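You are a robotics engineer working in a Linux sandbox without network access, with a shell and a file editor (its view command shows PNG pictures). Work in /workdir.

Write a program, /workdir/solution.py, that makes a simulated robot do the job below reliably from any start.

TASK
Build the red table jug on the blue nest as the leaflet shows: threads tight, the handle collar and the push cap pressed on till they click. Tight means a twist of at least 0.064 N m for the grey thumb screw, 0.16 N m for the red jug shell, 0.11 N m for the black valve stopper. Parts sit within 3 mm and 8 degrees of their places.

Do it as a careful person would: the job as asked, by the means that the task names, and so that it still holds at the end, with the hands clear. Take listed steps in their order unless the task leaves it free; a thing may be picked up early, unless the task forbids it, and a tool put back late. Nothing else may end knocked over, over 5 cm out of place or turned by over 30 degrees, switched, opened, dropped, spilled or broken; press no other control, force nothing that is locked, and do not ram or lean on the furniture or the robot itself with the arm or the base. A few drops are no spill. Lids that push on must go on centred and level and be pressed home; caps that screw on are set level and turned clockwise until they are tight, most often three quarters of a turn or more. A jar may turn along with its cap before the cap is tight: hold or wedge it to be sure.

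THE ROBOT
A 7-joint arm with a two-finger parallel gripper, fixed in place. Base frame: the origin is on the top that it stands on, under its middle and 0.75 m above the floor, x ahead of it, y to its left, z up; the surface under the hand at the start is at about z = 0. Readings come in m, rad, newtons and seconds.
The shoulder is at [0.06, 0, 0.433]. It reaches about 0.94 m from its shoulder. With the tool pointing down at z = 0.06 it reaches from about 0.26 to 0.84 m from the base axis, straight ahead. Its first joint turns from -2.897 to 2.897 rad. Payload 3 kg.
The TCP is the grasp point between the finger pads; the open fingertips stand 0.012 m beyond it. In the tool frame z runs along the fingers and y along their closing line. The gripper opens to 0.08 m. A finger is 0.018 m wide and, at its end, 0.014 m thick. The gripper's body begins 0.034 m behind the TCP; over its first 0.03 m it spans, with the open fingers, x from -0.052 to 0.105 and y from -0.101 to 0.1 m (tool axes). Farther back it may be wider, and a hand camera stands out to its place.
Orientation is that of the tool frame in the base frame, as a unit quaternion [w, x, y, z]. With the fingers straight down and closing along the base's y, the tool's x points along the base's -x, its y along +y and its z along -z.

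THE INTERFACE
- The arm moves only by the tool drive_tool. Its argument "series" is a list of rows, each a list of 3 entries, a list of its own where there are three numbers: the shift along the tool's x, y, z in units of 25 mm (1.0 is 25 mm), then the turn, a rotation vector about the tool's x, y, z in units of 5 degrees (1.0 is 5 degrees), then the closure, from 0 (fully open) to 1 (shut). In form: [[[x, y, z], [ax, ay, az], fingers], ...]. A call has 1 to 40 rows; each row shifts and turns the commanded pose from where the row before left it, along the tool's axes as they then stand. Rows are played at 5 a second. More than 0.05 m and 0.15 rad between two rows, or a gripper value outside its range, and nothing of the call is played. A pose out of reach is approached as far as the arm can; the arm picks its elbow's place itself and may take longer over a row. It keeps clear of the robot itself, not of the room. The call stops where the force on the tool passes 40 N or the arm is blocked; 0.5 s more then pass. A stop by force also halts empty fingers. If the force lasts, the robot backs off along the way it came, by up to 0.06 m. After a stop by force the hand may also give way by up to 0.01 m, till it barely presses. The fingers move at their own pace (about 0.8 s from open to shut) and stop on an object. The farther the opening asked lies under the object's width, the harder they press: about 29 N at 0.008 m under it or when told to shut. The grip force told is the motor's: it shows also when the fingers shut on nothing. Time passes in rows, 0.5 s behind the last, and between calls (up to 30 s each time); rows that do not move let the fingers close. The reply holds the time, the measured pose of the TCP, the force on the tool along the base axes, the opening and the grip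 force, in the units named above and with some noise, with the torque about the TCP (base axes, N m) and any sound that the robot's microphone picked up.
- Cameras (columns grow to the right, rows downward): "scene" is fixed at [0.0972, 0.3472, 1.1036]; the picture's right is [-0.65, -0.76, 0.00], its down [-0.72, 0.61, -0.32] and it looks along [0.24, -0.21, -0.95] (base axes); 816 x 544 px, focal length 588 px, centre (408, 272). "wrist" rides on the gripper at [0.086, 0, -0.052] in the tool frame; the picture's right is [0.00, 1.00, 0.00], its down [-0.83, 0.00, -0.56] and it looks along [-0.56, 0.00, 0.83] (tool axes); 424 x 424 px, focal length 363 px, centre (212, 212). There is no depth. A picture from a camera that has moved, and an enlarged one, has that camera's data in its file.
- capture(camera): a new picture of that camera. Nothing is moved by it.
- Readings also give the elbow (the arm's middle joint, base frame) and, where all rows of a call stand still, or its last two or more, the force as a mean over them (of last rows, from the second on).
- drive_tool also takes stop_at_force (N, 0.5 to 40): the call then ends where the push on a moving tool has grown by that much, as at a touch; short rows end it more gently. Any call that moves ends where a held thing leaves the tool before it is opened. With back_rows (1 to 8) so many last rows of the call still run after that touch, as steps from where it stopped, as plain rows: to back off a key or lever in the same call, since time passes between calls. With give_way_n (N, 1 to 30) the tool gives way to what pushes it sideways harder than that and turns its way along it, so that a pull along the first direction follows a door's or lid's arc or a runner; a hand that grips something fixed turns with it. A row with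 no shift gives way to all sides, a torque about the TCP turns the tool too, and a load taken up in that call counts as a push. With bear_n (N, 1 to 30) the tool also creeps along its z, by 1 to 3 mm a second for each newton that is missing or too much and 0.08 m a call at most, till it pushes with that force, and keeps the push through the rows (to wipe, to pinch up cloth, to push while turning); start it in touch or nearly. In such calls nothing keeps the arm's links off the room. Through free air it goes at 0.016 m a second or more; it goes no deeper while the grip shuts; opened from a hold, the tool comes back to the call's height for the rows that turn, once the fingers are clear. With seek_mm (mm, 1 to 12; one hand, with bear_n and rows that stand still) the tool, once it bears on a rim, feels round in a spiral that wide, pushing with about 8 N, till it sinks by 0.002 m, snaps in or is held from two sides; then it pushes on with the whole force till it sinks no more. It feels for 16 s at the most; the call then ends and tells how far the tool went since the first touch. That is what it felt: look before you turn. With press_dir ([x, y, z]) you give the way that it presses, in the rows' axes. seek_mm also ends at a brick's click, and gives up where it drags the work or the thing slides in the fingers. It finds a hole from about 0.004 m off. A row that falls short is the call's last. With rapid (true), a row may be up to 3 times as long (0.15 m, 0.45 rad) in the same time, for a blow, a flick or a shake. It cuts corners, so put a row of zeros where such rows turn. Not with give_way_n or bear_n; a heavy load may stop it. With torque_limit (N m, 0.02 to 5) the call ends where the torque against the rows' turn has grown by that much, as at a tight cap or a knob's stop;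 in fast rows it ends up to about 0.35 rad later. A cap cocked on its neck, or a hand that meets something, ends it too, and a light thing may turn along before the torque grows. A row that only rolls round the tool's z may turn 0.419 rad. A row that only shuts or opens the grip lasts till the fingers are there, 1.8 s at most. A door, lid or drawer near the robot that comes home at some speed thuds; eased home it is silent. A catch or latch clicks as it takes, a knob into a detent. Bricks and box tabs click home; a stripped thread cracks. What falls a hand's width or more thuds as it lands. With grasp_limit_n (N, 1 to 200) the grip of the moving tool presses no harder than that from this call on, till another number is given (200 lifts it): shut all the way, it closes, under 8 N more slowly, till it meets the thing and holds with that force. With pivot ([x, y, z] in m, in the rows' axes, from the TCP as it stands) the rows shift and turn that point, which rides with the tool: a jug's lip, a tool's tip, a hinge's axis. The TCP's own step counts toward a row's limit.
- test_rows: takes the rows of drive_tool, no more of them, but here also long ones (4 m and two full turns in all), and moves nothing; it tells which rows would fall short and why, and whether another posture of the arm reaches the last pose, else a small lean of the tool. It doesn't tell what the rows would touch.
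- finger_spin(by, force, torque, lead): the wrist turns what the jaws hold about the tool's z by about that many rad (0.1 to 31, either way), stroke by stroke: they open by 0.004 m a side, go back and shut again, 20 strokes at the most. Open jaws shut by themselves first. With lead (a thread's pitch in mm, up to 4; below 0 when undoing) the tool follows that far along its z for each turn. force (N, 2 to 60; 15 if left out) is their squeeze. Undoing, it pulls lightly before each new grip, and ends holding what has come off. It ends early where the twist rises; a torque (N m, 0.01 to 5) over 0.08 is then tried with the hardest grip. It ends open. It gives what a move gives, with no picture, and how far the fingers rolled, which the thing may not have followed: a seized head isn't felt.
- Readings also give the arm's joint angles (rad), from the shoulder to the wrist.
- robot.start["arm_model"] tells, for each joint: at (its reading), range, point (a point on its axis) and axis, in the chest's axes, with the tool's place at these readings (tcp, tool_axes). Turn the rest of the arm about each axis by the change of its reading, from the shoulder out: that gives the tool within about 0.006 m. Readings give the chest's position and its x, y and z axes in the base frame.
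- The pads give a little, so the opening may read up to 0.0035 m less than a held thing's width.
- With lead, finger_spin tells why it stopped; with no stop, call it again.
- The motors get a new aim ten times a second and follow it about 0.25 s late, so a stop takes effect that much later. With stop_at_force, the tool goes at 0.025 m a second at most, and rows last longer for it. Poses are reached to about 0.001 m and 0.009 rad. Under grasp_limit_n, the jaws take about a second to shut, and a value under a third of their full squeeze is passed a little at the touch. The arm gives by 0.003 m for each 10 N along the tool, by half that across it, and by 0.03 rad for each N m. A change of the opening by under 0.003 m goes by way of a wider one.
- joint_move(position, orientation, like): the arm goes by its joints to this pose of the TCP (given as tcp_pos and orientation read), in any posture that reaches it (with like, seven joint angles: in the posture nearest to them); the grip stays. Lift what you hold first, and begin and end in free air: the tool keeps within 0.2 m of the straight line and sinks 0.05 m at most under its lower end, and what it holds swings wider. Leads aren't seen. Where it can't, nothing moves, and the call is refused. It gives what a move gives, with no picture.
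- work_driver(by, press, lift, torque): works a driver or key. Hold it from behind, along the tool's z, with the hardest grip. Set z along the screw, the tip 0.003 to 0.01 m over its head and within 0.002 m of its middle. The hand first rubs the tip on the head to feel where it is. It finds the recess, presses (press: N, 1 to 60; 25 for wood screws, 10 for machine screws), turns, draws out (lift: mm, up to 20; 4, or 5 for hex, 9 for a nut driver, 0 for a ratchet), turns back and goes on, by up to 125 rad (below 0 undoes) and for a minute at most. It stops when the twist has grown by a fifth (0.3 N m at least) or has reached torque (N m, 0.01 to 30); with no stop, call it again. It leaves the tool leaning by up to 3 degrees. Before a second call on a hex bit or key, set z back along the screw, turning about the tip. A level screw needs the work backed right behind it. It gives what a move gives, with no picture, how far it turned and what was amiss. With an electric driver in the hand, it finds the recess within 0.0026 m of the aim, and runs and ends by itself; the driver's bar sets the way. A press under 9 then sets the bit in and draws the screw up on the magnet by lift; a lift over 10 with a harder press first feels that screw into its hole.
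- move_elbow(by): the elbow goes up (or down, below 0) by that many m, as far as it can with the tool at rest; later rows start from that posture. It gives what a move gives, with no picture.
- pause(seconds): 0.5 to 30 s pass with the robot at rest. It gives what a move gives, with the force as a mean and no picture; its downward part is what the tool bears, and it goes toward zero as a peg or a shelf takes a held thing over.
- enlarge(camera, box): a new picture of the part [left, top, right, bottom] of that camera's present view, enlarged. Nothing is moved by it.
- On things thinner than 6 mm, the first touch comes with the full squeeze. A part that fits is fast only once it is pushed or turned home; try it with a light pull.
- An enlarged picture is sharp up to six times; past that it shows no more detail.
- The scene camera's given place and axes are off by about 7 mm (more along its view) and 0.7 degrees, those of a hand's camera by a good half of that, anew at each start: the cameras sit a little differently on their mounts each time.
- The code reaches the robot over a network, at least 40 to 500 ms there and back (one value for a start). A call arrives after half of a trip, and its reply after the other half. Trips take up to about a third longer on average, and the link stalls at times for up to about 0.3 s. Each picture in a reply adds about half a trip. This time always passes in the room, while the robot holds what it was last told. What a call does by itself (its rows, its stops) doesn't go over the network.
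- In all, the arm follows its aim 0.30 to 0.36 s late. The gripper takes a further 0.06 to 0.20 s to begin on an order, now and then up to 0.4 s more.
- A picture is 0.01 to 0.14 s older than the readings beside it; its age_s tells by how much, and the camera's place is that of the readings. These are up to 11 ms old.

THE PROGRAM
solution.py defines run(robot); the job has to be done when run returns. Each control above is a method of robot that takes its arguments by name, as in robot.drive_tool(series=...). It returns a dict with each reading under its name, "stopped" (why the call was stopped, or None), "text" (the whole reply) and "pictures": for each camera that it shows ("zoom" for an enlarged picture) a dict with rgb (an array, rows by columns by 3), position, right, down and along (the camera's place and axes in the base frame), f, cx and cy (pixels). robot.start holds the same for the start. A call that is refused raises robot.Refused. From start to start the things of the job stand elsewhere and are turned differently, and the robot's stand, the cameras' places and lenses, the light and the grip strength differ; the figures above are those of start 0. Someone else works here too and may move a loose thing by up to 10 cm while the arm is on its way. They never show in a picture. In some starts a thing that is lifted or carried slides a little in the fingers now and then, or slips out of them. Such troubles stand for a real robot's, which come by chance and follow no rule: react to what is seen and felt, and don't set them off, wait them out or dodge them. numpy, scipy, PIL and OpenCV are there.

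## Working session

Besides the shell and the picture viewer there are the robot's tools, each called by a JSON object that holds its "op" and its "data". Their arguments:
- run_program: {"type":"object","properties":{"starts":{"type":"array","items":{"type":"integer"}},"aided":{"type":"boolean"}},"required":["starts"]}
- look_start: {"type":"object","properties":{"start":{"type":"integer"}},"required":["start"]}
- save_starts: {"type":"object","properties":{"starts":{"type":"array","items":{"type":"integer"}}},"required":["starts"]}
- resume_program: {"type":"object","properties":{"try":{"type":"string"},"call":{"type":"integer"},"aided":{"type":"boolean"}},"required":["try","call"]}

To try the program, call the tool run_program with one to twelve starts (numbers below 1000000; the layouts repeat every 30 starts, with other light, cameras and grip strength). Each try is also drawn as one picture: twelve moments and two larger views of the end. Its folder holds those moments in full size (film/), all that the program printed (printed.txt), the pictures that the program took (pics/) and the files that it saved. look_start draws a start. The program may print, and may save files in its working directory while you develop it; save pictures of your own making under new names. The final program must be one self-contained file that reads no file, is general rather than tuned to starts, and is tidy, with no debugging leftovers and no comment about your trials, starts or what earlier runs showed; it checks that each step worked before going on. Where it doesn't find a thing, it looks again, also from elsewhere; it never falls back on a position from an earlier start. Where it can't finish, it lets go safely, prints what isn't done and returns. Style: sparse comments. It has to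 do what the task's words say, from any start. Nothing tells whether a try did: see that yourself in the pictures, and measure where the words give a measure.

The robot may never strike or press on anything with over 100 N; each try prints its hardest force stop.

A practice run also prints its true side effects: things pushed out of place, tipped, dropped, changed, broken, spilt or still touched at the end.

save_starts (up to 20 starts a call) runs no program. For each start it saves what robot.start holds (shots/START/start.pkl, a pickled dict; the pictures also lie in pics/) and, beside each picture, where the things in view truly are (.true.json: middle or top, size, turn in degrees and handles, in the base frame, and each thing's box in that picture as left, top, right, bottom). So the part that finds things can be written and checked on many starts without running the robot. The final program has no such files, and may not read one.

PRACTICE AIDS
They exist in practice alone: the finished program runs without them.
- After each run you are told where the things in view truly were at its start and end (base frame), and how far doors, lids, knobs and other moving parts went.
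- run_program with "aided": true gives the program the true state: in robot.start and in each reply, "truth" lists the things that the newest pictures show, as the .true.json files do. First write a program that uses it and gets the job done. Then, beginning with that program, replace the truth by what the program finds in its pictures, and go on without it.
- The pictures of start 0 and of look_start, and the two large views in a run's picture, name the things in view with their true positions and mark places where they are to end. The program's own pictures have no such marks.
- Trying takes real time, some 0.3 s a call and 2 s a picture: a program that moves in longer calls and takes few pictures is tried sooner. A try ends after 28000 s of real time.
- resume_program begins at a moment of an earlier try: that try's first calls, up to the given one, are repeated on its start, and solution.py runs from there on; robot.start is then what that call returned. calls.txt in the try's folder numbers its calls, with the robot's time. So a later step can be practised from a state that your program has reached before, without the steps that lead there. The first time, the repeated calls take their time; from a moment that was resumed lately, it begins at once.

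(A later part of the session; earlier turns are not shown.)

View /workdir/view/m.png

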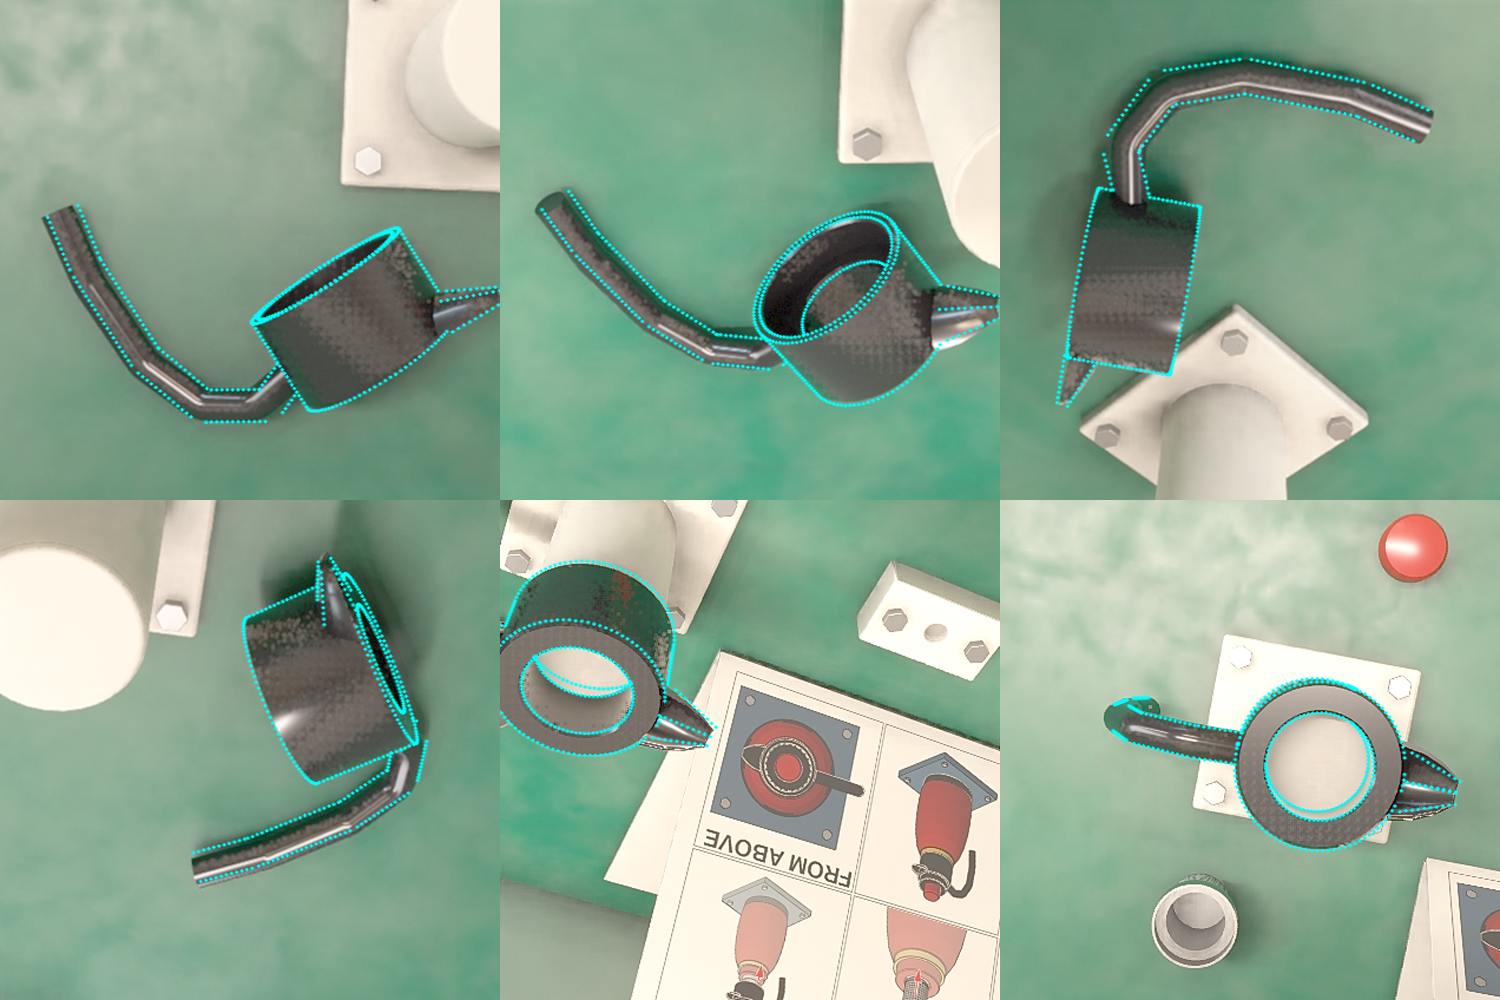

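```bash
cd /workdir; ls; ls dev src runs; wc -l src/*.py
```

```text
dev
pics
runs
shots
solution.py
src
start0
view
dev:
__pycache__
build.sh
cal0.pkl
cal0.py
cal4.py
col.py
cor0.pkl
cor4.pkl
dims.py
draw.py
ex.py
hand.py
jug.py
leaf.py
lib0.py
mont.py
sheet.py
t1.py
tab.py
top.py

runs:
003_start9
004_start9
005_start0
006_start0
007_start0
008_start4

src:
a_core.py
b_shapes.py
c_vision.py
  200 src/a_core.py
  133 src/b_shapes.py
  112 src/c_vision.py
  445 total
```

```bash
cd /workdir; cat src/a_core.py src/b_shapes.py src/c_vision.py
```

```text
"""Builds the table jug on its nest, following the leaflet."""
import cv2
import numpy as np
from scipy import ndimage, optimize
from scipy.spatial.transform import Rotation

MM = 0.001
UP = np.array([0.0, 0.0, 1.0])
TAU = 2 * np.pi


class Trouble(Exception):
    """A step didn't work."""


# ---------------------------------------------------------------- geometry

def turn(vector):
    return cv2.Rodrigues(np.asarray(vector, float))[0]


def turn_of(matrix):
    return Rotation.from_matrix(matrix).as_rotvec()


def yawed(angle):
    return turn(UP * angle)


def unit(v):
    return v / np.maximum(np.linalg.norm(v, axis=-1, keepdims=True), 1e-12)


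def wrap(angle, period=TAU):
    return (angle + period / 2) % period - period / 2


def heading(v):
    return np.arctan2(v[1], v[0])


def spoke(angle):
    return np.stack([np.cos(angle), np.sin(angle), np.zeros_like(angle)], -1)


def pointing(yaw, lean=0.0):
    """Tool axes: fingers down, the camera looking toward yaw, leant about the closing line."""
    return yawed(yaw) @ np.diag([-1.0, 1.0, -1.0]) @ turn([0, lean, 0])


class Pose:
    def __init__(self, p=(0, 0, 0), R=None):
        self.p = np.array(p, float)
        self.R = np.eye(3) if R is None else np.array(R, float)

    def __matmul__(self, other):
        if isinstance(other, Pose):
            return Pose(self.p + self.R @ other.p, self.R @ other.R)
        return np.asarray(other, float) @ self.R.T + self.p

    def inverse(self):
        return Pose(-self.R.T @ self.p, self.R.T)

    def shifted(self, by):
        return Pose(self.p + by, self.R)

    def raised(self, by):
        return self.shifted(UP * by)

    def backed(self, by):
        return self.shifted(-self.R[:, 2] * by)

    def toward(self, other, share):
        return Pose(self.p + share * (other.p - self.p), self.R @ turn(share * turn_of(self.R.T @ other.R)))

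    def gap(self, other):
        return np.linalg.norm(self.p - other.p), np.linalg.norm(turn_of(self.R.T @ other.R))

    @property
    def tilt(self):
        return np.arccos(np.clip(self.R[2, 2], -1, 1))


# ---------------------------------------------------------------- the arm

CAMERA_LEAN = np.arctan2(0.5617, 0.8273)
MOUNT = Pose([0.086, 0, -0.0525], turn([0, -CAMERA_LEAN, 0]) @ turn([0, 0, np.pi / 2]))


class Kinematics:
    def __init__(self, start):
        model, chest = start["arm_model"], np.array(start["chest position"])
        self.at = np.array(model["at"])
        self.low, self.high = np.array(model["range"]).T
        self.points = np.array(model["point"]) + chest
        self.axes = unit(np.array(model["axis"]))
        self.tool = Pose(np.array(model["tcp"]) + chest, np.array(model["tool_axes"]).T)

    def forward(self, q):
        """The tool's pose, and a point and the axis of each joint."""
        R, p = np.eye(3), np.zeros(3)
        points, axes = np.empty((7, 3)), np.empty((7, 3))
        for i, (point, axis) in enumerate(zip(self.points, self.axes)):
            points[i], axes[i] = R @ point + p, R @ axis
            R = R @ turn(axis * (q[i] - self.at[i]))
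            p = points[i] - R @ point
        return Pose(p, R) @ self.tool, points, axes

    def follow(self, goal, q, margin=0.06):
        """Joint angles near q that reach the goal with the elbow up, or None."""
        low, high = self.low + margin, self.high - margin
        low[3] = 0.55
        q = np.clip(q, low, high)
        stiffness = np.array([1, 1, 4, 1, 1, 1, 1.0])
        for _ in range(40):
            tool, points, axes = self.forward(q)
            miss = np.r_[goal.p - tool.p, 0.3 * cv2.Rodrigues(goal.R @ tool.R.T)[0].ravel()]
            if np.abs(miss).max() < 3e-4:
                return q
            arms = tool.p - points
            jacobian = np.vstack([np.cross(axes, arms).T, 0.3 * axes.T])
            give = 1 / stiffness
            for _ in range(2):
                step = give * (jacobian.T @ np.linalg.solve(jacobian * give @ jacobian.T + 2e-4 * np.eye(6), miss))
                give = np.where(((q <= low) & (step < 0)) | ((q >= high) & (step > 0)), 0, give)
            q = np.clip(q + step * min(1, 0.5 / np.abs(step).max()), low, high)
        return None

    def solve(self, goal):
        wrist = goal.p - 0.21 * goal.R[:, 2] - self.points[0]
        if np.linalg.norm(wrist) > 0.83:
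            return None
        q = np.array([heading(wrist), 0.2, 0, 2.2, 0, 0.75, 0])
        frame = self.forward(q)[0].R
        swing = np.cross(frame[:, 2], goal.R[:, 2])
        swing = turn(unit(swing) * np.arccos(np.clip(frame[:, 2] @ goal.R[:, 2], -1, 1)))
        middle = (self.low[6] + self.high[6]) / 2
        q[6] = middle + wrap(heading((swing @ frame).T @ goal.R[:, 0]) - middle)
        return self.follow(goal, q)


class Arm:
    def __init__(self, robot):
        self.robot = robot
        self.kinematics = Kinematics(robot.start)
        self.bias = np.zeros(3)
        self.closure = 0.0
        self.note(robot.start)

    def note(self, reply):
        w, x, y, z = reply["orientation"]
        self.reply = reply
        self.pose = Pose(np.array(reply["tcp_pos"]) - self.bias, Rotation.from_quat([x, y, z, w]).as_matrix())
        self.joints = np.array(reply["joint angles"])
        self.width = reply["grip_width"]
        self.force = np.array(reply.get("mean force", reply["wrist_force"]))
        return reply

    def drive(self, rows, **options):
        for first in range(0, len(rows), 40):
            reply = self.note(self.robot.drive_tool(series=rows[first:first + 40], **options))
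            if reply["stopped"]:
                break
        return reply

    def row(self, shift=(0, 0, 0), spin=(0, 0, 0)):
        return [(np.array(shift) / 0.025).tolist(), (np.degrees(spin) / 5).tolist(), self.closure]

    def rows(self, start, goal, step):
        length, angle = start.gap(goal)
        count = max(1, int(np.ceil(max(length / step, angle / min(0.14, 6 * step)))))
        spin = turn_of(start.R.T @ goal.R) / count
        return [self.row(start.toward(goal, i / count).R.T @ (goal.p - start.p) / count, spin) for i in range(count)]

    def glide(self, *goals, step=0.03, **options):
        legs = zip((self.pose,) + goals, goals)
        return self.drive([row for start, goal in legs for row in self.rows(start, goal, step)], **options)

    def settle(self, goal, within=0.4 * MM):
        for _ in range(4):
            length, angle = self.pose.gap(goal)
            if length < within and angle < 0.006:
                break
            self.glide(goal)

    def jump(self, goal, joints):
        x, y, z, w = Rotation.from_matrix(goal.R).as_quat().tolist()
        return self.note(self.robot.joint_move(position=(goal.p + self.bias).tolist(), orientation=[w, x, y, z],
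                                               like=joints.tolist()))

    def open_to(self, width):
        self.closure = float(np.clip(1 - width / 0.08, 0, 1))
        return self.drive([self.row()])

    def grip(self, force=200):
        self.closure = 1.0
        return self.drive([self.row()] * 2, grasp_limit_n=force)

    def rest(self, seconds=0.5):
        return self.note(self.robot.pause(seconds=seconds))
# ---------------------------------------------------------------- shapes (made in mm, kept in m)

def circle(radius, height, count=48, centre=(0, 0)):
    angles = (np.arange(count) + 0.5) * TAU / count
    return radius * spoke(angles) + [*centre, height], spoke(angles + np.pi / 2)


def segment(a, b, spacing=2 * MM):
    count = int(np.clip(np.linalg.norm(b - a) / spacing, 1, 24))
    shares = (np.arange(count)[:, None] + 0.5) / count
    return a + shares * (b - a), np.tile(unit(b - a), (count, 1))


def joined(pieces):
    pieces = list(pieces) or [(np.zeros((0, 3)), np.zeros((0, 3)))]
    return tuple(np.concatenate(column) for column in zip(*pieces))


class Lathe:
    """A turned body, from its (radius, height) section listed anticlockwise."""
    CELL, BORDER = 0.25 * MM, 10 * MM

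    def __init__(self, *section, plain=()):
        self.section = np.array(section, float) * MM
        self.radius, self.top = self.section.max(0)
        self.bottom = self.section[:, 1].min()
        self.plain = plain
        cells = (self.section - [0, self.bottom - self.BORDER]) / self.CELL
        solid = np.zeros((cells.max(0)[::-1] + self.BORDER / self.CELL).astype(int), np.uint8)
        cv2.fillPoly(solid, [np.round(cells * 16).astype(np.int32)], 1, shift=4)
        inside = ndimage.distance_transform_edt(solid)
        self.field = (ndimage.distance_transform_edt(1 - solid) - np.maximum(inside - 1, 0)) * self.CELL

    def distance(self, points):
        place = np.stack([points[..., 2] - self.bottom + self.BORDER, np.hypot(points[..., 0], points[..., 1])]) / self.CELL
        cell = [np.clip(np.rint(x), 0, n - 1).astype(int) for x, n in zip(place, self.field.shape)]
        return self.field[cell[0], cell[1]] + np.hypot(place[0] - cell[0], place[1] - cell[1]) * self.CELL

    def edges(self, eye):
        ahead = np.roll(self.section, -1, 0)
        normals = unit(ahead - self.section)[:, ::-1] * [1, -1]
        reach, bearing = max(np.hypot(*eye[:2]), 1e-6), heading(eye)
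        pieces = []
        for i, ((r, z), (r2, z2), normal) in enumerate(zip(self.section, ahead, normals)):
            before = normals[i - 1]
            if r > 0:
                points, tangents = circle(r, z, int(np.clip(TAU * r / (1.5 * MM), 24, 96)))
                sight = np.stack([((eye - points)[:, :2] * points[:, :2]).sum(1) / r, eye[2] - points[:, 2]], 1)
                keep = (sight @ before > 0) != (sight @ normal > 0)
                if before @ normal < 0.85 and i not in self.plain:
                    keep |= sight @ normal > 0
                pieces.append((points[keep], tangents[keep]))
            if abs(normal[0]) > 0.05 and max(r, r2) > 0:
                grazing = (r - (eye[2] - z) * normal[1] / normal[0]) / reach
                if abs(grazing) < 1 and normal[0] > 0:
                    for side in spoke(bearing + np.arccos(grazing) * np.array([-1, 1])):
                        pieces.append(segment(r * side + z * UP, r2 * side + z2 * UP, 1.5 * MM))
        return joined(pieces)


class Block:
    """A box with rounded edges; only the rim of its top counts as an edge to look for."""

    def __init__(self, low, high, bevel=0.0):
        self.low, self.high, self.bevel = np.array(low) * MM, np.array(high) * MM, bevel * MM

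    def distance(self, points):
        beyond = np.maximum(self.low - points, points - self.high) + self.bevel
        return np.linalg.norm(np.maximum(beyond, 0), axis=-1) + np.minimum(beyond.max(-1), 0) - self.bevel

    def edges(self, eye):
        (x0, y0, _), (x1, y1, z) = self.low + self.bevel, self.high - self.bevel
        corners = np.array([[x0, y0, z], [x1, y0, z], [x1, y1, z], [x0, y1, z]])
        points, tangents = joined(segment(a, b, 1.2 * MM) for a, b in zip(corners, np.roll(corners, -1, 0)))
        if not self.bevel:
            return points, tangents
        outward = np.cross(tangents, UP)
        limb = unit(np.cross(tangents, eye - points))
        keep = ((eye - points) * outward).sum(1) < 0
        return (points + self.bevel * limb)[keep], tangents[keep]


class Rod:
    """A bent rod through knots (x, y, z, radius)."""

    def __init__(self, *knots):
        knots = np.array(knots, float) * MM
        self.knots, self.radii = knots[:, :3], knots[:, 3]

    def distance(self, points):
        nearest = np.full(points.shape[:-1], np.inf)
        for a, b, ra, rb in zip(self.knots, self.knots[1:], self.radii, self.radii[1:]):
            share = np.clip((points - a) @ (b - a) / ((b - a) @ (b - a)), 0, 1)
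            nearest = np.minimum(nearest, np.linalg.norm(points - a - share[..., None] * (b - a), axis=-1) - ra - share * (rb - ra))
        return nearest

    def edges(self, eye):
        pieces = []
        for a, b, ra, rb in zip(self.knots, self.knots[1:], self.radii, self.radii[1:]):
            across = unit(np.cross(b - a, eye - a))
            pieces += [segment(a + side * ra * across, b + side * rb * across) for side in (-1, 1)]
        return joined(pieces)


class Marks:
    """Edges that belong to no solid."""

    def __init__(self, *pieces):
        self.pieces = joined(pieces)

    def distance(self, points):
        return np.full(points.shape[:-1], np.inf)

    def edges(self, eye):
        return self.pieces


class Shape:
    def __init__(self, *solids):
        self.solids = solids

    def distance(self, points):
        return np.min([solid.distance(points) for solid in self.solids], 0)

    def hides(self, points, eye):
        steps = np.r_[1:12:1.0, 12:60:1.5, 60:150:3.0] * MM
        rays = points[:, None] + steps[:, None] * unit(eye - points)[:, None]
        return (self.distance(rays) < -0.2 * MM).any(1)

    def edges(self, eye):
        points, tangents = joined(solid.edges(eye) for solid in self.solids)
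        seen = ~self.hides(points, eye)
        return points[seen], tangents[seen]
# ---------------------------------------------------------------- pictures

class View:
    def __init__(self, picture, correction=Pose()):
        axes = np.stack([picture["right"], picture["down"], picture["along"]], 1)
        self.given = Pose(picture["position"], Rotation.from_matrix(axes).as_matrix())
        self.camera = self.given @ correction
        self.focal, self.centre = picture["f"], np.array([picture["cx"], picture["cy"]]) - 0.5
        self.rgb = np.asarray(picture["rgb"], np.float32)
        self.tones = np.log(cv2.GaussianBlur(self.rgb, (0, 0), 0.7) + 20)
        self.size = np.array(self.rgb.shape[1::-1])

    @property
    def tool(self):
        return self.given @ MOUNT.inverse()

    def project(self, points, camera=None):
        camera = camera or self.camera
        local = (points - camera.p) @ camera.R
        return self.centre + self.focal * local[..., :2] / np.maximum(local[..., 2:], 1e-3)

    def ground(self, pixels, height=0.0):
        local = (np.asarray(pixels, float) - self.centre) / self.focal
        rays = np.concatenate([local, np.ones_like(local[..., :1])], -1) @ self.camera.R.T
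        return self.camera.p + rays * (height - self.camera.p[2]) / np.minimum(rays[..., 2:], -1e-3)

    def shows(self, pixels, border=2):
        return ((pixels >= border) & (pixels < self.size - border)).all(-1)

    def grain(self, point):
        """The size of a pixel at this point."""
        return np.linalg.norm(point - self.camera.p) / self.focal


def sample(image, pixels):
    pixels = pixels.astype(np.float32)
    return cv2.remap(image, pixels[..., 0], pixels[..., 1], cv2.INTER_LINEAR, borderMode=cv2.BORDER_REPLICATE)


class Trace:
    """A shape's edges in one view, and the steps in tone found across each of them."""

    def __init__(self, view, shape, pose, reach, camera=None, screens=()):
        camera = camera or view.camera
        points, tangents = shape.edges(pose.inverse() @ camera.p)
        pixels = view.project(pose @ points, camera)
        along = view.project(pose @ (points + 0.1 * MM * tangents), camera) - pixels
        keep = view.shows(pixels, 3)
        for screen, place in screens:
            keep &= ~screen.hides(place.inverse() @ (pose @ points), place.inverse() @ camera.p)
        self.view, self.points, self.pixels = view, points[keep], pixels[keep]
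        along = unit(along[keep])
        self.normals = along[:, ::-1] * [1, -1]
        self.grain = np.linalg.norm(pose.p - camera.p) / view.focal
        half = int(reach / self.grain) + 4
        self.offsets = np.arange(-half, half + 0.1, 0.5)
        self.strength = np.zeros((len(self.points), len(self.offsets)))
        self.peaks = np.full(self.strength.shape, np.inf)
        if len(self.points):
            self.scan(along)

    def scan(self, along):
        line = self.pixels[:, None] + self.offsets[:, None] * self.normals[:, None]
        tones = sum(sample(self.view.tones, line + s * along[:, None]) for s in (-1.5, 0, 1.5)) / 3
        slope = np.zeros_like(self.strength)
        slope[:, 2:-2] = np.linalg.norm(tones[:, 4:] - tones[:, :-4], axis=-1)
        left, right = np.roll(slope, 1, 1), np.roll(slope, -1, 1)
        peak = (slope > left) & (slope >= right) & (slope > 0.04) & (left > 0) & (right > 0)
        fine = 0.25 * (right - left) / np.maximum(2 * slope - left - right, 1e-9)
        self.peaks = np.where(peak, self.offsets + fine, np.inf)
        self.strength = np.where(peak, slope ** 2 / (slope ** 2 + 0.12 ** 2), 0)

    def moved(self, pose, camera=None):
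        return ((self.view.project(pose @ self.points, camera) - self.pixels) * self.normals).sum(1)

    def pull(self, moved, width):
        """For each edge point: how far off its likeliest step lies, and how much that counts."""
        misses = self.peaks - moved[:, None]
        weights = self.strength * np.exp(-0.5 * (misses / width) ** 2)
        rows, best = np.arange(len(moved)), weights.argmax(1)
        weight = weights[rows, best]
        return np.where(weight > 0, misses[rows, best], 0), weight


def align(traces, place, values, reach, prior):
    """Moves the values till the edges lie on the steps. place(values, view) gives (pose, camera)."""
    values, prior = np.array(values, float), np.array(prior, float)
    start = values.copy()
    nudges = np.diag(prior * 1e-3)
    slopes = [np.stack([t.moved(*place(values + n, t.view)) - t.moved(*place(values, t.view)) for n in nudges], 1) * 1e3
              for t in traces]
    for width in np.geomspace(reach / 2, 0.15 * MM, 10):
        normal, push, weights = np.eye(len(values)), (start - values) / prior, []
        for trace, slope in zip(traces, slopes):
            spread = max(width / trace.grain, 0.8)
            miss, weight = trace.pull(trace.moved(*place(values, trace.view)), spread)
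            normal += slope.T * weight @ slope / (2 * spread) ** 2
            push += slope.T @ (weight * miss) / (2 * spread) ** 2
            weights.append(weight)
        values += prior * np.linalg.solve(normal, push)
    weights = np.concatenate(weights)
    return values, weights.mean() if len(weights) > 20 else 0.0


def fit(views, shape, place, prior, reach=2 * MM, screens=(), rounds=2):
    """Fits a shape to the views; returns the values and the share of its edges that were found."""
    values = np.zeros(len(prior))
    for _ in range(rounds):
        traces = [Trace(view, shape, place(values, view)[0], reach, place(values, view)[1], screens) for view in views]
        values, score = align(traces, place, values, reach, prior)
        reach = max(reach / 2.5, 0.6 * MM)
    return values, score
```

```bash
cd /workdir; cat dev/ex.py dev/mont.py dev/draw.py dev/cal4.py dev/col.py dev/build.sh; cat solution.py; python - <<'E'
import json
t=json.load(open('shots/0/pics/000_scene.true.json')) if False else None
E
ls shots/0 shots/0/pics; cat shots/0/pics/*scene.true.json | head -c 5000
```

```text
import sys,pickle,time; sys.path.insert(0,'/workdir/dev')
from jug import *
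from lib0 import proj,back
np.set_printoptions(precision=3,suppress=True,linewidth=170)
LOG=[]
def snap(a,tag,cam='wrist',P=None,size=None,box=None):
    robot=a.robot
    if P is not None:
        if cam=='scene': pic=robot.start['pictures']['scene'] if 'scene' in robot.start['pictures'] else a.scene
        else:
            C=a.pose@MOUNT; pic=dict(position=C.p,right=C.R[:,0],down=C.R[:,1],along=C.R[:,2],f=362.8,cx=212,cy=212)
        u,v=proj(pic,P); h=pic['f']*size/2/((P-pic['position'])@pic['along'])
        box=[u-h,v-h,u+h,v+h]
    r=robot.capture(camera=cam) if box is None else robot.enlarge(camera=cam,box=[float(b) for b in box])
    pic=r['pictures'][cam if box is None else 'zoom']; pic.update(tag=tag,tcp=a.pose.p.copy(),R=a.pose.R.copy(),truth=r.get('truth'))
    LOG.append(pic); pickle.dump(LOG,open('log.pkl','wb')); return pic
def jump(a,G):
    q=a.kinematics.solve(G)
    if q is None: print('no ik',G.p); return False
    try: a.jump(G,q)
    except a.robot.Refused as e: print('refused',e); return False
    return True
def viewpose(P,yaw,lean,d):
    R=pointing(yaw,lean); return Pose(np.array(P)-R@(MOUNT@[0,0,d]),R)
def say(a,tag):
    r=a.reply
    print(f"{tag}: t={r['time']} p={a.pose.p*1000} F={a.force} T={r['torque']} w={a.width*1000:.1f} g={r['grasp_force']} stop={r['stopped']}",{k:v for k,v in r.items() if k not in ('time','tcp_pos','orientation','wrist_force','mean force','torque','grip_width','grasp_force','stopped','text','joint angles','elbow','chest position','chest axes','pictures','truth',"joints allow a turn about the tool's z of")})
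import sys,pickle,numpy as np,cv2
def mont(ims,out,cols=4,labels=None,size=None):
    if size: ims=[cv2.resize(im,(size,int(size*im.shape[0]/im.shape[1])),interpolation=cv2.INTER_AREA if size<im.shape[1] else cv2.INTER_CUBIC) for im in ims]
    h=max(i.shape[0] for i in ims); w=max(i.shape[1] for i in ims); rows=(len(ims)+cols-1)//cols
    S=np.zeros((rows*h,cols*w,3),np.uint8)
    for k,im in enumerate(ims):
        im=np.ascontiguousarray(im).copy()
        if labels: cv2.putText(im,str(labels[k]),(3,14),0,0.45,(255,255,0),1)
        S[k//cols*h:k//cols*h+im.shape[0],k%cols*w:k%cols*w+im.shape[1]]=im
    cv2.imwrite(out,S[...,::-1])
if __name__=='__main__':
    L=pickle.load(open(sys.argv[1]+'/log.pkl','rb')); sl=eval('np.s_['+sys.argv[2]+']'); idx=np.arange(len(L))[sl]
    mont([L[i]['rgb'] for i in idx],'view/m.png',int(sys.argv[3]) if len(sys.argv)>3 else 4,[f"{i} {L[i].get('tag','')}" for i in idx],int(sys.argv[4]) if len(sys.argv)>4 else None)
import numpy as np,cv2
def overlay(view,shape,pose,camera=None,k=2,gam=1.0,col=(0,255,255)):
    camera=camera or view.camera
    im=cv2.resize((255*(view.rgb/255)**gam).astype(np.uint8),None,fx=k,fy=k,interpolation=cv2.INTER_CUBIC)
    pts,_=shape.edges(pose.inverse()@camera.p)
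    for u,v in (view.project(pose@pts,camera)+0.5)*k-0.5:
        if abs(u)<1e4 and abs(v)<1e4: cv2.circle(im,(int(round(u*8)),int(round(v*8))),7,col,-1,cv2.LINE_AA,3)
    return im
import pickle,sys,time; sys.path.insert(0,'dev')
from jug import *
from draw import overlay; from mont import mont
np.set_printoptions(precision=2,suppress=True,linewidth=150)
L=pickle.load(open('runs/008_start4/log.pkl','rb'))
NEST=Shape(Block([-65,-65,0],[65,65,12],2),Block([-11,-11,0],[11,11,18]),Marks(*[circle(4.85*MM,16.3*MM,18,(x*53*MM,y*53*MM)) for x in(-1,1) for y in (-1,1)]))
V=[View(p) for p in L[4:10]]; N=np.array([0.411,0.106,0])
def place(v,view): return Pose(N+v[:3],yawed(np.pi/4+v[3])), view.given@Pose(v[4:7],turn(v[7:10]))
def blobs(view):
    r=view.rgb; m=((r[...,0]>r[...,2]*1.0)&(r[...,0]>r[...,1]*0.95)&(r[...,2]>60)).astype(np.uint8)
    n,lab,st,c=cv2.connectedComponentsWithStats(m); return c[1:][st[1:,4]>60]
B=[blobs(v) for v in V]
def res(x):
    out=[]
    for v,b in zip(V,B):
        P,C=place(x[:10],v); s=.053
        uv=v.project(P@np.array([[s,s,0.016],[-s,s,0.016],[s,-s,0.016],[-s,-s,0.016],[0,0,0.017]]),C)
        d=b[None]-uv[:,None]; out.append(d[range(5),np.linalg.norm(d,axis=2).argmin(1)].ravel())
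    return np.concatenate(out)
x0=optimize.least_squares(res,np.zeros(10),loss='cauchy',f_scale=3,x_scale=0.001).x
v,s=fit(V,NEST,lambda v,w:place(v+x0,w),[.005]*3+[.02]+[.005]*3+[.01]*3,2*MM,rounds=3); x0+=v; print(x0*1000,s)
COR=Pose(x0[4:7],turn(x0[7:10])); pickle.dump((COR.p,COR.R),open('dev/cor4.pkl','wb'))
NP=Pose(N+x0[:3],yawed(np.radians(-135)))
k=424/380
def tri(obs):
    A=np.zeros((3,3)); b=np.zeros(3)
    for i,u,v in obs:
        w=View(L[i],COR); j=i-10; uv=np.array([u-380*(j%5),v-380*(j//5)])*k
        d=unit(w.ground(uv,-1)-w.camera.p); M=np.eye(3)-np.outer(d,d); A+=M; b+=M@w.camera.p
    return NP.inverse()@np.linalg.solve(A,b)*1000
def gr(i,u,v,z=0):
    j=i-10; return NP.inverse()@View(L[i],COR).ground(np.array([u-380*(j%5),v-380*(j//5)])*k,z)*1000
print('post bolt',tri([(10,279,122),(11,658,109),(12,1045,215),(13,1318,259),(14,1663,252)]),tri([(13,1220,329),(15,131,467),(14,1538,296)]),tri([(13,1397,326),(14,1713,336)]))
print('post plate corner',tri([(10,260,139),(11,638,124),(12,1021,198),(13,1320,232)]))
print('post top',tri([(15,38,470),(16,505,584)]))
print('block',tri([(16,618,550),(17,863,511),(18,1363,466)]),gr(16,596,562,.02),gr(16,641,562,.02),gr(16,597,540,.02))
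print('leaflet front',tri([(17,870,550),(18,1320,479),(16,615,593)]),gr(17,1103,555),gr(19,1590,562))
print('leaflet top',tri([(17,832,734),(18,1158,577)]),'back',gr(18,1210,507),gr(16,607,689))
print('wall back',gr(16,460,697),gr(16,600,697),gr(18,1360,745),gr(19,1522,613),'left',gr(19,1700,655),gr(19,1880,618))
print('collar tip',tri([(10,44,160),(11,419,156),(12,908,34),(13,1468,96),(15,148,662)]),'spout',tri([(13,1188,307),(14,1536,262),(15,247,420)]))
w=View(L[10],COR); X,Y=np.meshgrid(np.arange(250,430,.25),np.arange(-210,-390,-.25))
im=(255*(sample(w.rgb,w.project(np.stack([X,Y,0*X+25],-1)*MM))/255)**.6).astype(np.uint8)
for g in range(0,720,40):
    cv2.line(im,(g,0),(g,720),(0,200,255),1); cv2.line(im,(0,g),(720,g),(0,200,255),1); cv2.putText(im,str(250+g//4),(g,715),0,.35,(255,255,0)); cv2.putText(im,str(-210-g//4),(0,g),0,.35,(255,255,0))
mont([im],'view/m.png',1)
import pickle,sys,time; sys.path.insert(0,'dev')
from jug import *
from draw import overlay; from mont import mont
from types import SimpleNamespace as NS
np.set_printoptions(precision=2,suppress=True,linewidth=150)
L=pickle.load(open('runs/008_start4/log.pkl','rb')); L6=pickle.load(open('runs/006_start0/log.pkl','rb'));L7=pickle.load(open('runs/007_start0/log.pkl','rb'))
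C4=Pose(*pickle.load(open('dev/cor4.pkl','rb'))); C0=Pose(*pickle.load(open('dev/cor0.pkl','rb')))
G=[[View(p,C4) for p in L[10:16]],[View(p,C0) for p in L6[:2]+[L7[26]]]]
def mk(d):
    d=NS(**d)
    return Shape(Lathe((d.lo,0),(d.R,0),(d.R,d.H),(d.up,d.H),(d.up,d.s),(d.lo,d.s),plain=(5,)),
      Rod((-28,0,d.z0,d.r),(d.x1,0,d.z1,d.r),(d.x2,0,d.z2,d.r),(d.x3,0,d.z3,d.r),(d.x4,0,d.z4,d.r),(d.x5,0,d.z5,d.r)),
      Rod((29,d.sy,d.sz,d.sr),(d.tx,d.ty,d.tz,d.tr)),Rod((29,-d.sy,d.sz,d.sr),(d.tx,-d.ty,d.tz,d.tr)))
d=dict(lo=26.3,R=29.5,H=38,up=19.5,s=18,z0=26,r=5.7,x1=-50,z1=30,x2=-67,z2=19,x3=-75,z3=-6,x4=-75,z4=-40,x5=-69,z5=-70,sy=5,sz=31,sr=6,tx=48,ty=2,tz=36,tr=2)
z=np.array([.98,-.19,0]); z=unit(z); x=unit(np.array([.19,.98,.33])); x=unit(x-z*(x@z))
P=[Pose([.353,-.284,.0305],np.stack([x,np.cross(z,x),z],1)),Pose([.3735,-.2345,.0745],yawed(np.pi/4))]
def sc(sh,g,pose,wd):
    W=[]
    for w in G[g]:
        t=Trace(w,sh,pose,wd*2); W.append(t.pull(np.zeros(len(t.points)),max(wd/t.grain,.7))[1])
    return np.concatenate(W).mean()
sh=mk(d)
P[1]=max((sc(sh,1,P[1].raised(e*MM),.001),e,P[1].raised(e*MM)) for e in range(-6,8))[2]
for st in (3,2,1.5,1,.6,.3):
    for g in (0,1):
        pl=lambda v,w:(P[g]@Pose(v[:3],turn(v[3:])),w.camera)
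        v,s=fit(G[g],mk(d),pl,[.003]*3+[.1 if g==0 else .01]*3,st*MM*2,rounds=2); P[g]=pl(v,G[g][0])[0]; print(s,P[g].p*1000,np.degrees(P[g].tilt),P[g].R[:,0])
    for key in d:
        if key in('R',): continue
        k=st if key[0] in 'xz' or key=='s' else min(st,1)*.7
        def tot(dd): sh=mk(dd); return sc(sh,0,P[0],st*.6*MM)*2+sc(sh,1,P[1],st*.6*MM)
        d[key]=max((tot({**d,key:d[key]+e*k})-.0005*abs(e),d[key]+e*k) for e in (-1,0,1))[1]
print({k:round(x,1) for k,x in d.items()})
mont([overlay(G[g][i],mk(d),P[g],gam=.5,k=1) for g,i in [(0,0),(0,1),(0,3),(0,5),(1,0),(1,1)]],'view/m.png',3,size=500)
#!/bin/bash
cd /workdir; python3 - <<'P'
import glob
open('dev/jug.py','w').write('\n\n'.join(open(f).read().rstrip('\n')+'\n' for f in sorted(glob.glob('src/*.py'))))
P
import sys; sys.path.insert(0,'/workdir/dev')
from ex import *
def run(robot):
    a=Arm(robot)
    sc=robot.start['pictures']['scene']; print(sc['position'],sc['along'])
    T={t['name']:t for t in robot.start['truth']}
    S=np.array([0.42,0.0,0.33]); ray=unit(S-sc['position']); print(ray)
    z=unit(-UP+ray*ray[2])
    for k in range(4):
        R=np.stack([ray,np.cross(z,ray),z],1)@turn([0,0,k*np.pi/2])
        if jump(a,Pose(S,R)): snap(a,f'hand{k}','scene',S-z*0.07,0.22)
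    jump(a,Pose([0.42,0.1,0.35],pointing(0)))
    N=back(sc,[472,246],0.018); print(N)
    for yaw,lean,d in [(0,0,0.22),(0,0.6,0.3),(1.6,0,0.25),(3.1,0,0.25),(-1.5,0,0.25),(0.8,-0.3,0.33)]:
        if jump(a,viewpose(N,yaw,lean,d)): snap(a,'nest',P=N,size=0.2)
    P=np.array(T['black handle collar']['centre'])
    jump(a,Pose([0.35,-0.15,0.35],pointing(0)))
    for yaw,lean,d in [(-0.8,0.6,0.35),(-0.8,0,0.35),(0.4,0,0.35),(1.6,0,0.35),(2.6,0,0.4),(-2.2,0,0.42)]:
        if jump(a,viewpose(P,yaw,lean,d)): snap(a,'collar',P=P,size=0.17)
    for P,yaw,lean,d in [([0.4,-0.15,0.03],-0.8,0.2,0.45),([0.6,-0.05,0.05],-0.8,0.2,0.55),([0.6,-0.05,0.05],0.5,0.1,0.55),([0.7,0.35,0.0],0.5,0.1,0.6),([0.2,0.05,0.0],3.1,0.3,0.5)]:
        if jump(a,viewpose(P,yaw,lean,d)): snap(a,'wide')
shots/0:
pics
start.pkl

shots/0/pics:
000_scene.json
000_scene.png
000_scene.true.json
000_wrist.json
000_wrist.png
000_wrist.true.json
{"time_s": 0.0, "things": [{"name": "black jug foot", "centre": [0.35, 0.304, 0.013], "size": [0.092, 0.092, 0.026], "yaw": -129.0, "tilt": 0, "foot_top_z": [0.0, 0.026], "box": [314, 324, 363, 373]}, {"name": "brown rubber cushion", "centre": [0.73, 0.269, 0.01], "size": [0.057, 0.057, 0.019], "yaw": 9.0, "tilt": 0, "foot_top_z": [0.0, 0.019], "box": [223, 182, 253, 211]}, {"name": "wide glass liner", "centre": [0.629, 0.079, 0.056], "size": [0.071, 0.071, 0.112], "yaw": 28.0, "tilt": 0, "foot_top_z": [0.0, 0.112], "box": [321, 143, 357, 189]}, {"name": "white neck gasket", "centre": [0.543, -0.019, 0.006], "size": [0.044, 0.044, 0.011], "yaw": -49.0, "tilt": 0, "foot_top_z": [0.0, 0.011], "box": [394, 168, 416, 190]}, {"name": "gold trim ring", "centre": [0.274, -0.005, 0.005], "size": [0.06, 0.06, 0.009], "yaw": -158.0, "tilt": 0, "foot_top_z": [0.0, 0.009], "box":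 [472, 262, 503, 293]}, {"name": "steel tea strainer", "centre": [0.41, -0.316, 0.023], "size": [0.036, 0.036, 0.045], "yaw": -58.0, "tilt": 0, "foot_top_z": [0.0, 0.045], "box": [547, 123, 566, 140]}, {"name": "yellow valve pin", "centre": [0.466, 0.007, 0.015], "size": [0.014, 0.014, 0.03], "yaw": 8.0, "tilt": 0, "foot_top_z": [0.0, 0.03], "box": [416, 204, 423, 213]}, {"name": "grey thumb screw", "centre": [0.581, 0.301, 0.013], "size": [0.032, 0.032, 0.025], "yaw": 46.0, "tilt": 0, "foot_top_z": [0.0, 0.025], "box": [259, 250, 276, 267]}, {"name": "red jug shell", "centre": [0.834, 0.141, 0.072], "size": [0.098, 0.098, 0.143], "yaw": 133.0, "tilt": 0, "foot_top_z": [0.0, 0.143], "box": [228, 79, 282, 149]}, {"name": "black handle collar", "centre": [0.362, -0.246, 0.063], "size": [0.132, 0.059, 0.112], "yaw": 45.0, "tilt": 0, "foot_top_z": [0.007, 0.119], "box": [522, 134, 586, 178]}, {"name": "black valve stopper", "centre": [0.258, -0.122, 0.014], "size": [0.049, 0.049, 0.028], "yaw": -137.0, "tilt": 0, "foot_top_z": [0.0, 0.028], "box": [525, 233, 551, 258]}, {"name": "red push cap", "centre": [0.331, -0.147, 0.009], "size": [0.029, 0.029, 0.018], "yaw": 20.0, "tilt": 0, "foot_top_z": [0.0, 0.018], "box": [513, 206, 529, 221]}, {"name": "jug leaflet", "centre": [0.667, -0.138, 0.133], "size": [0.42, 0.193, 0.265], "yaw": -135.0, "tilt": 0, "foot_top_z": [0.0, 0.265], "box": [296, 0, 516, 154]}]}
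```

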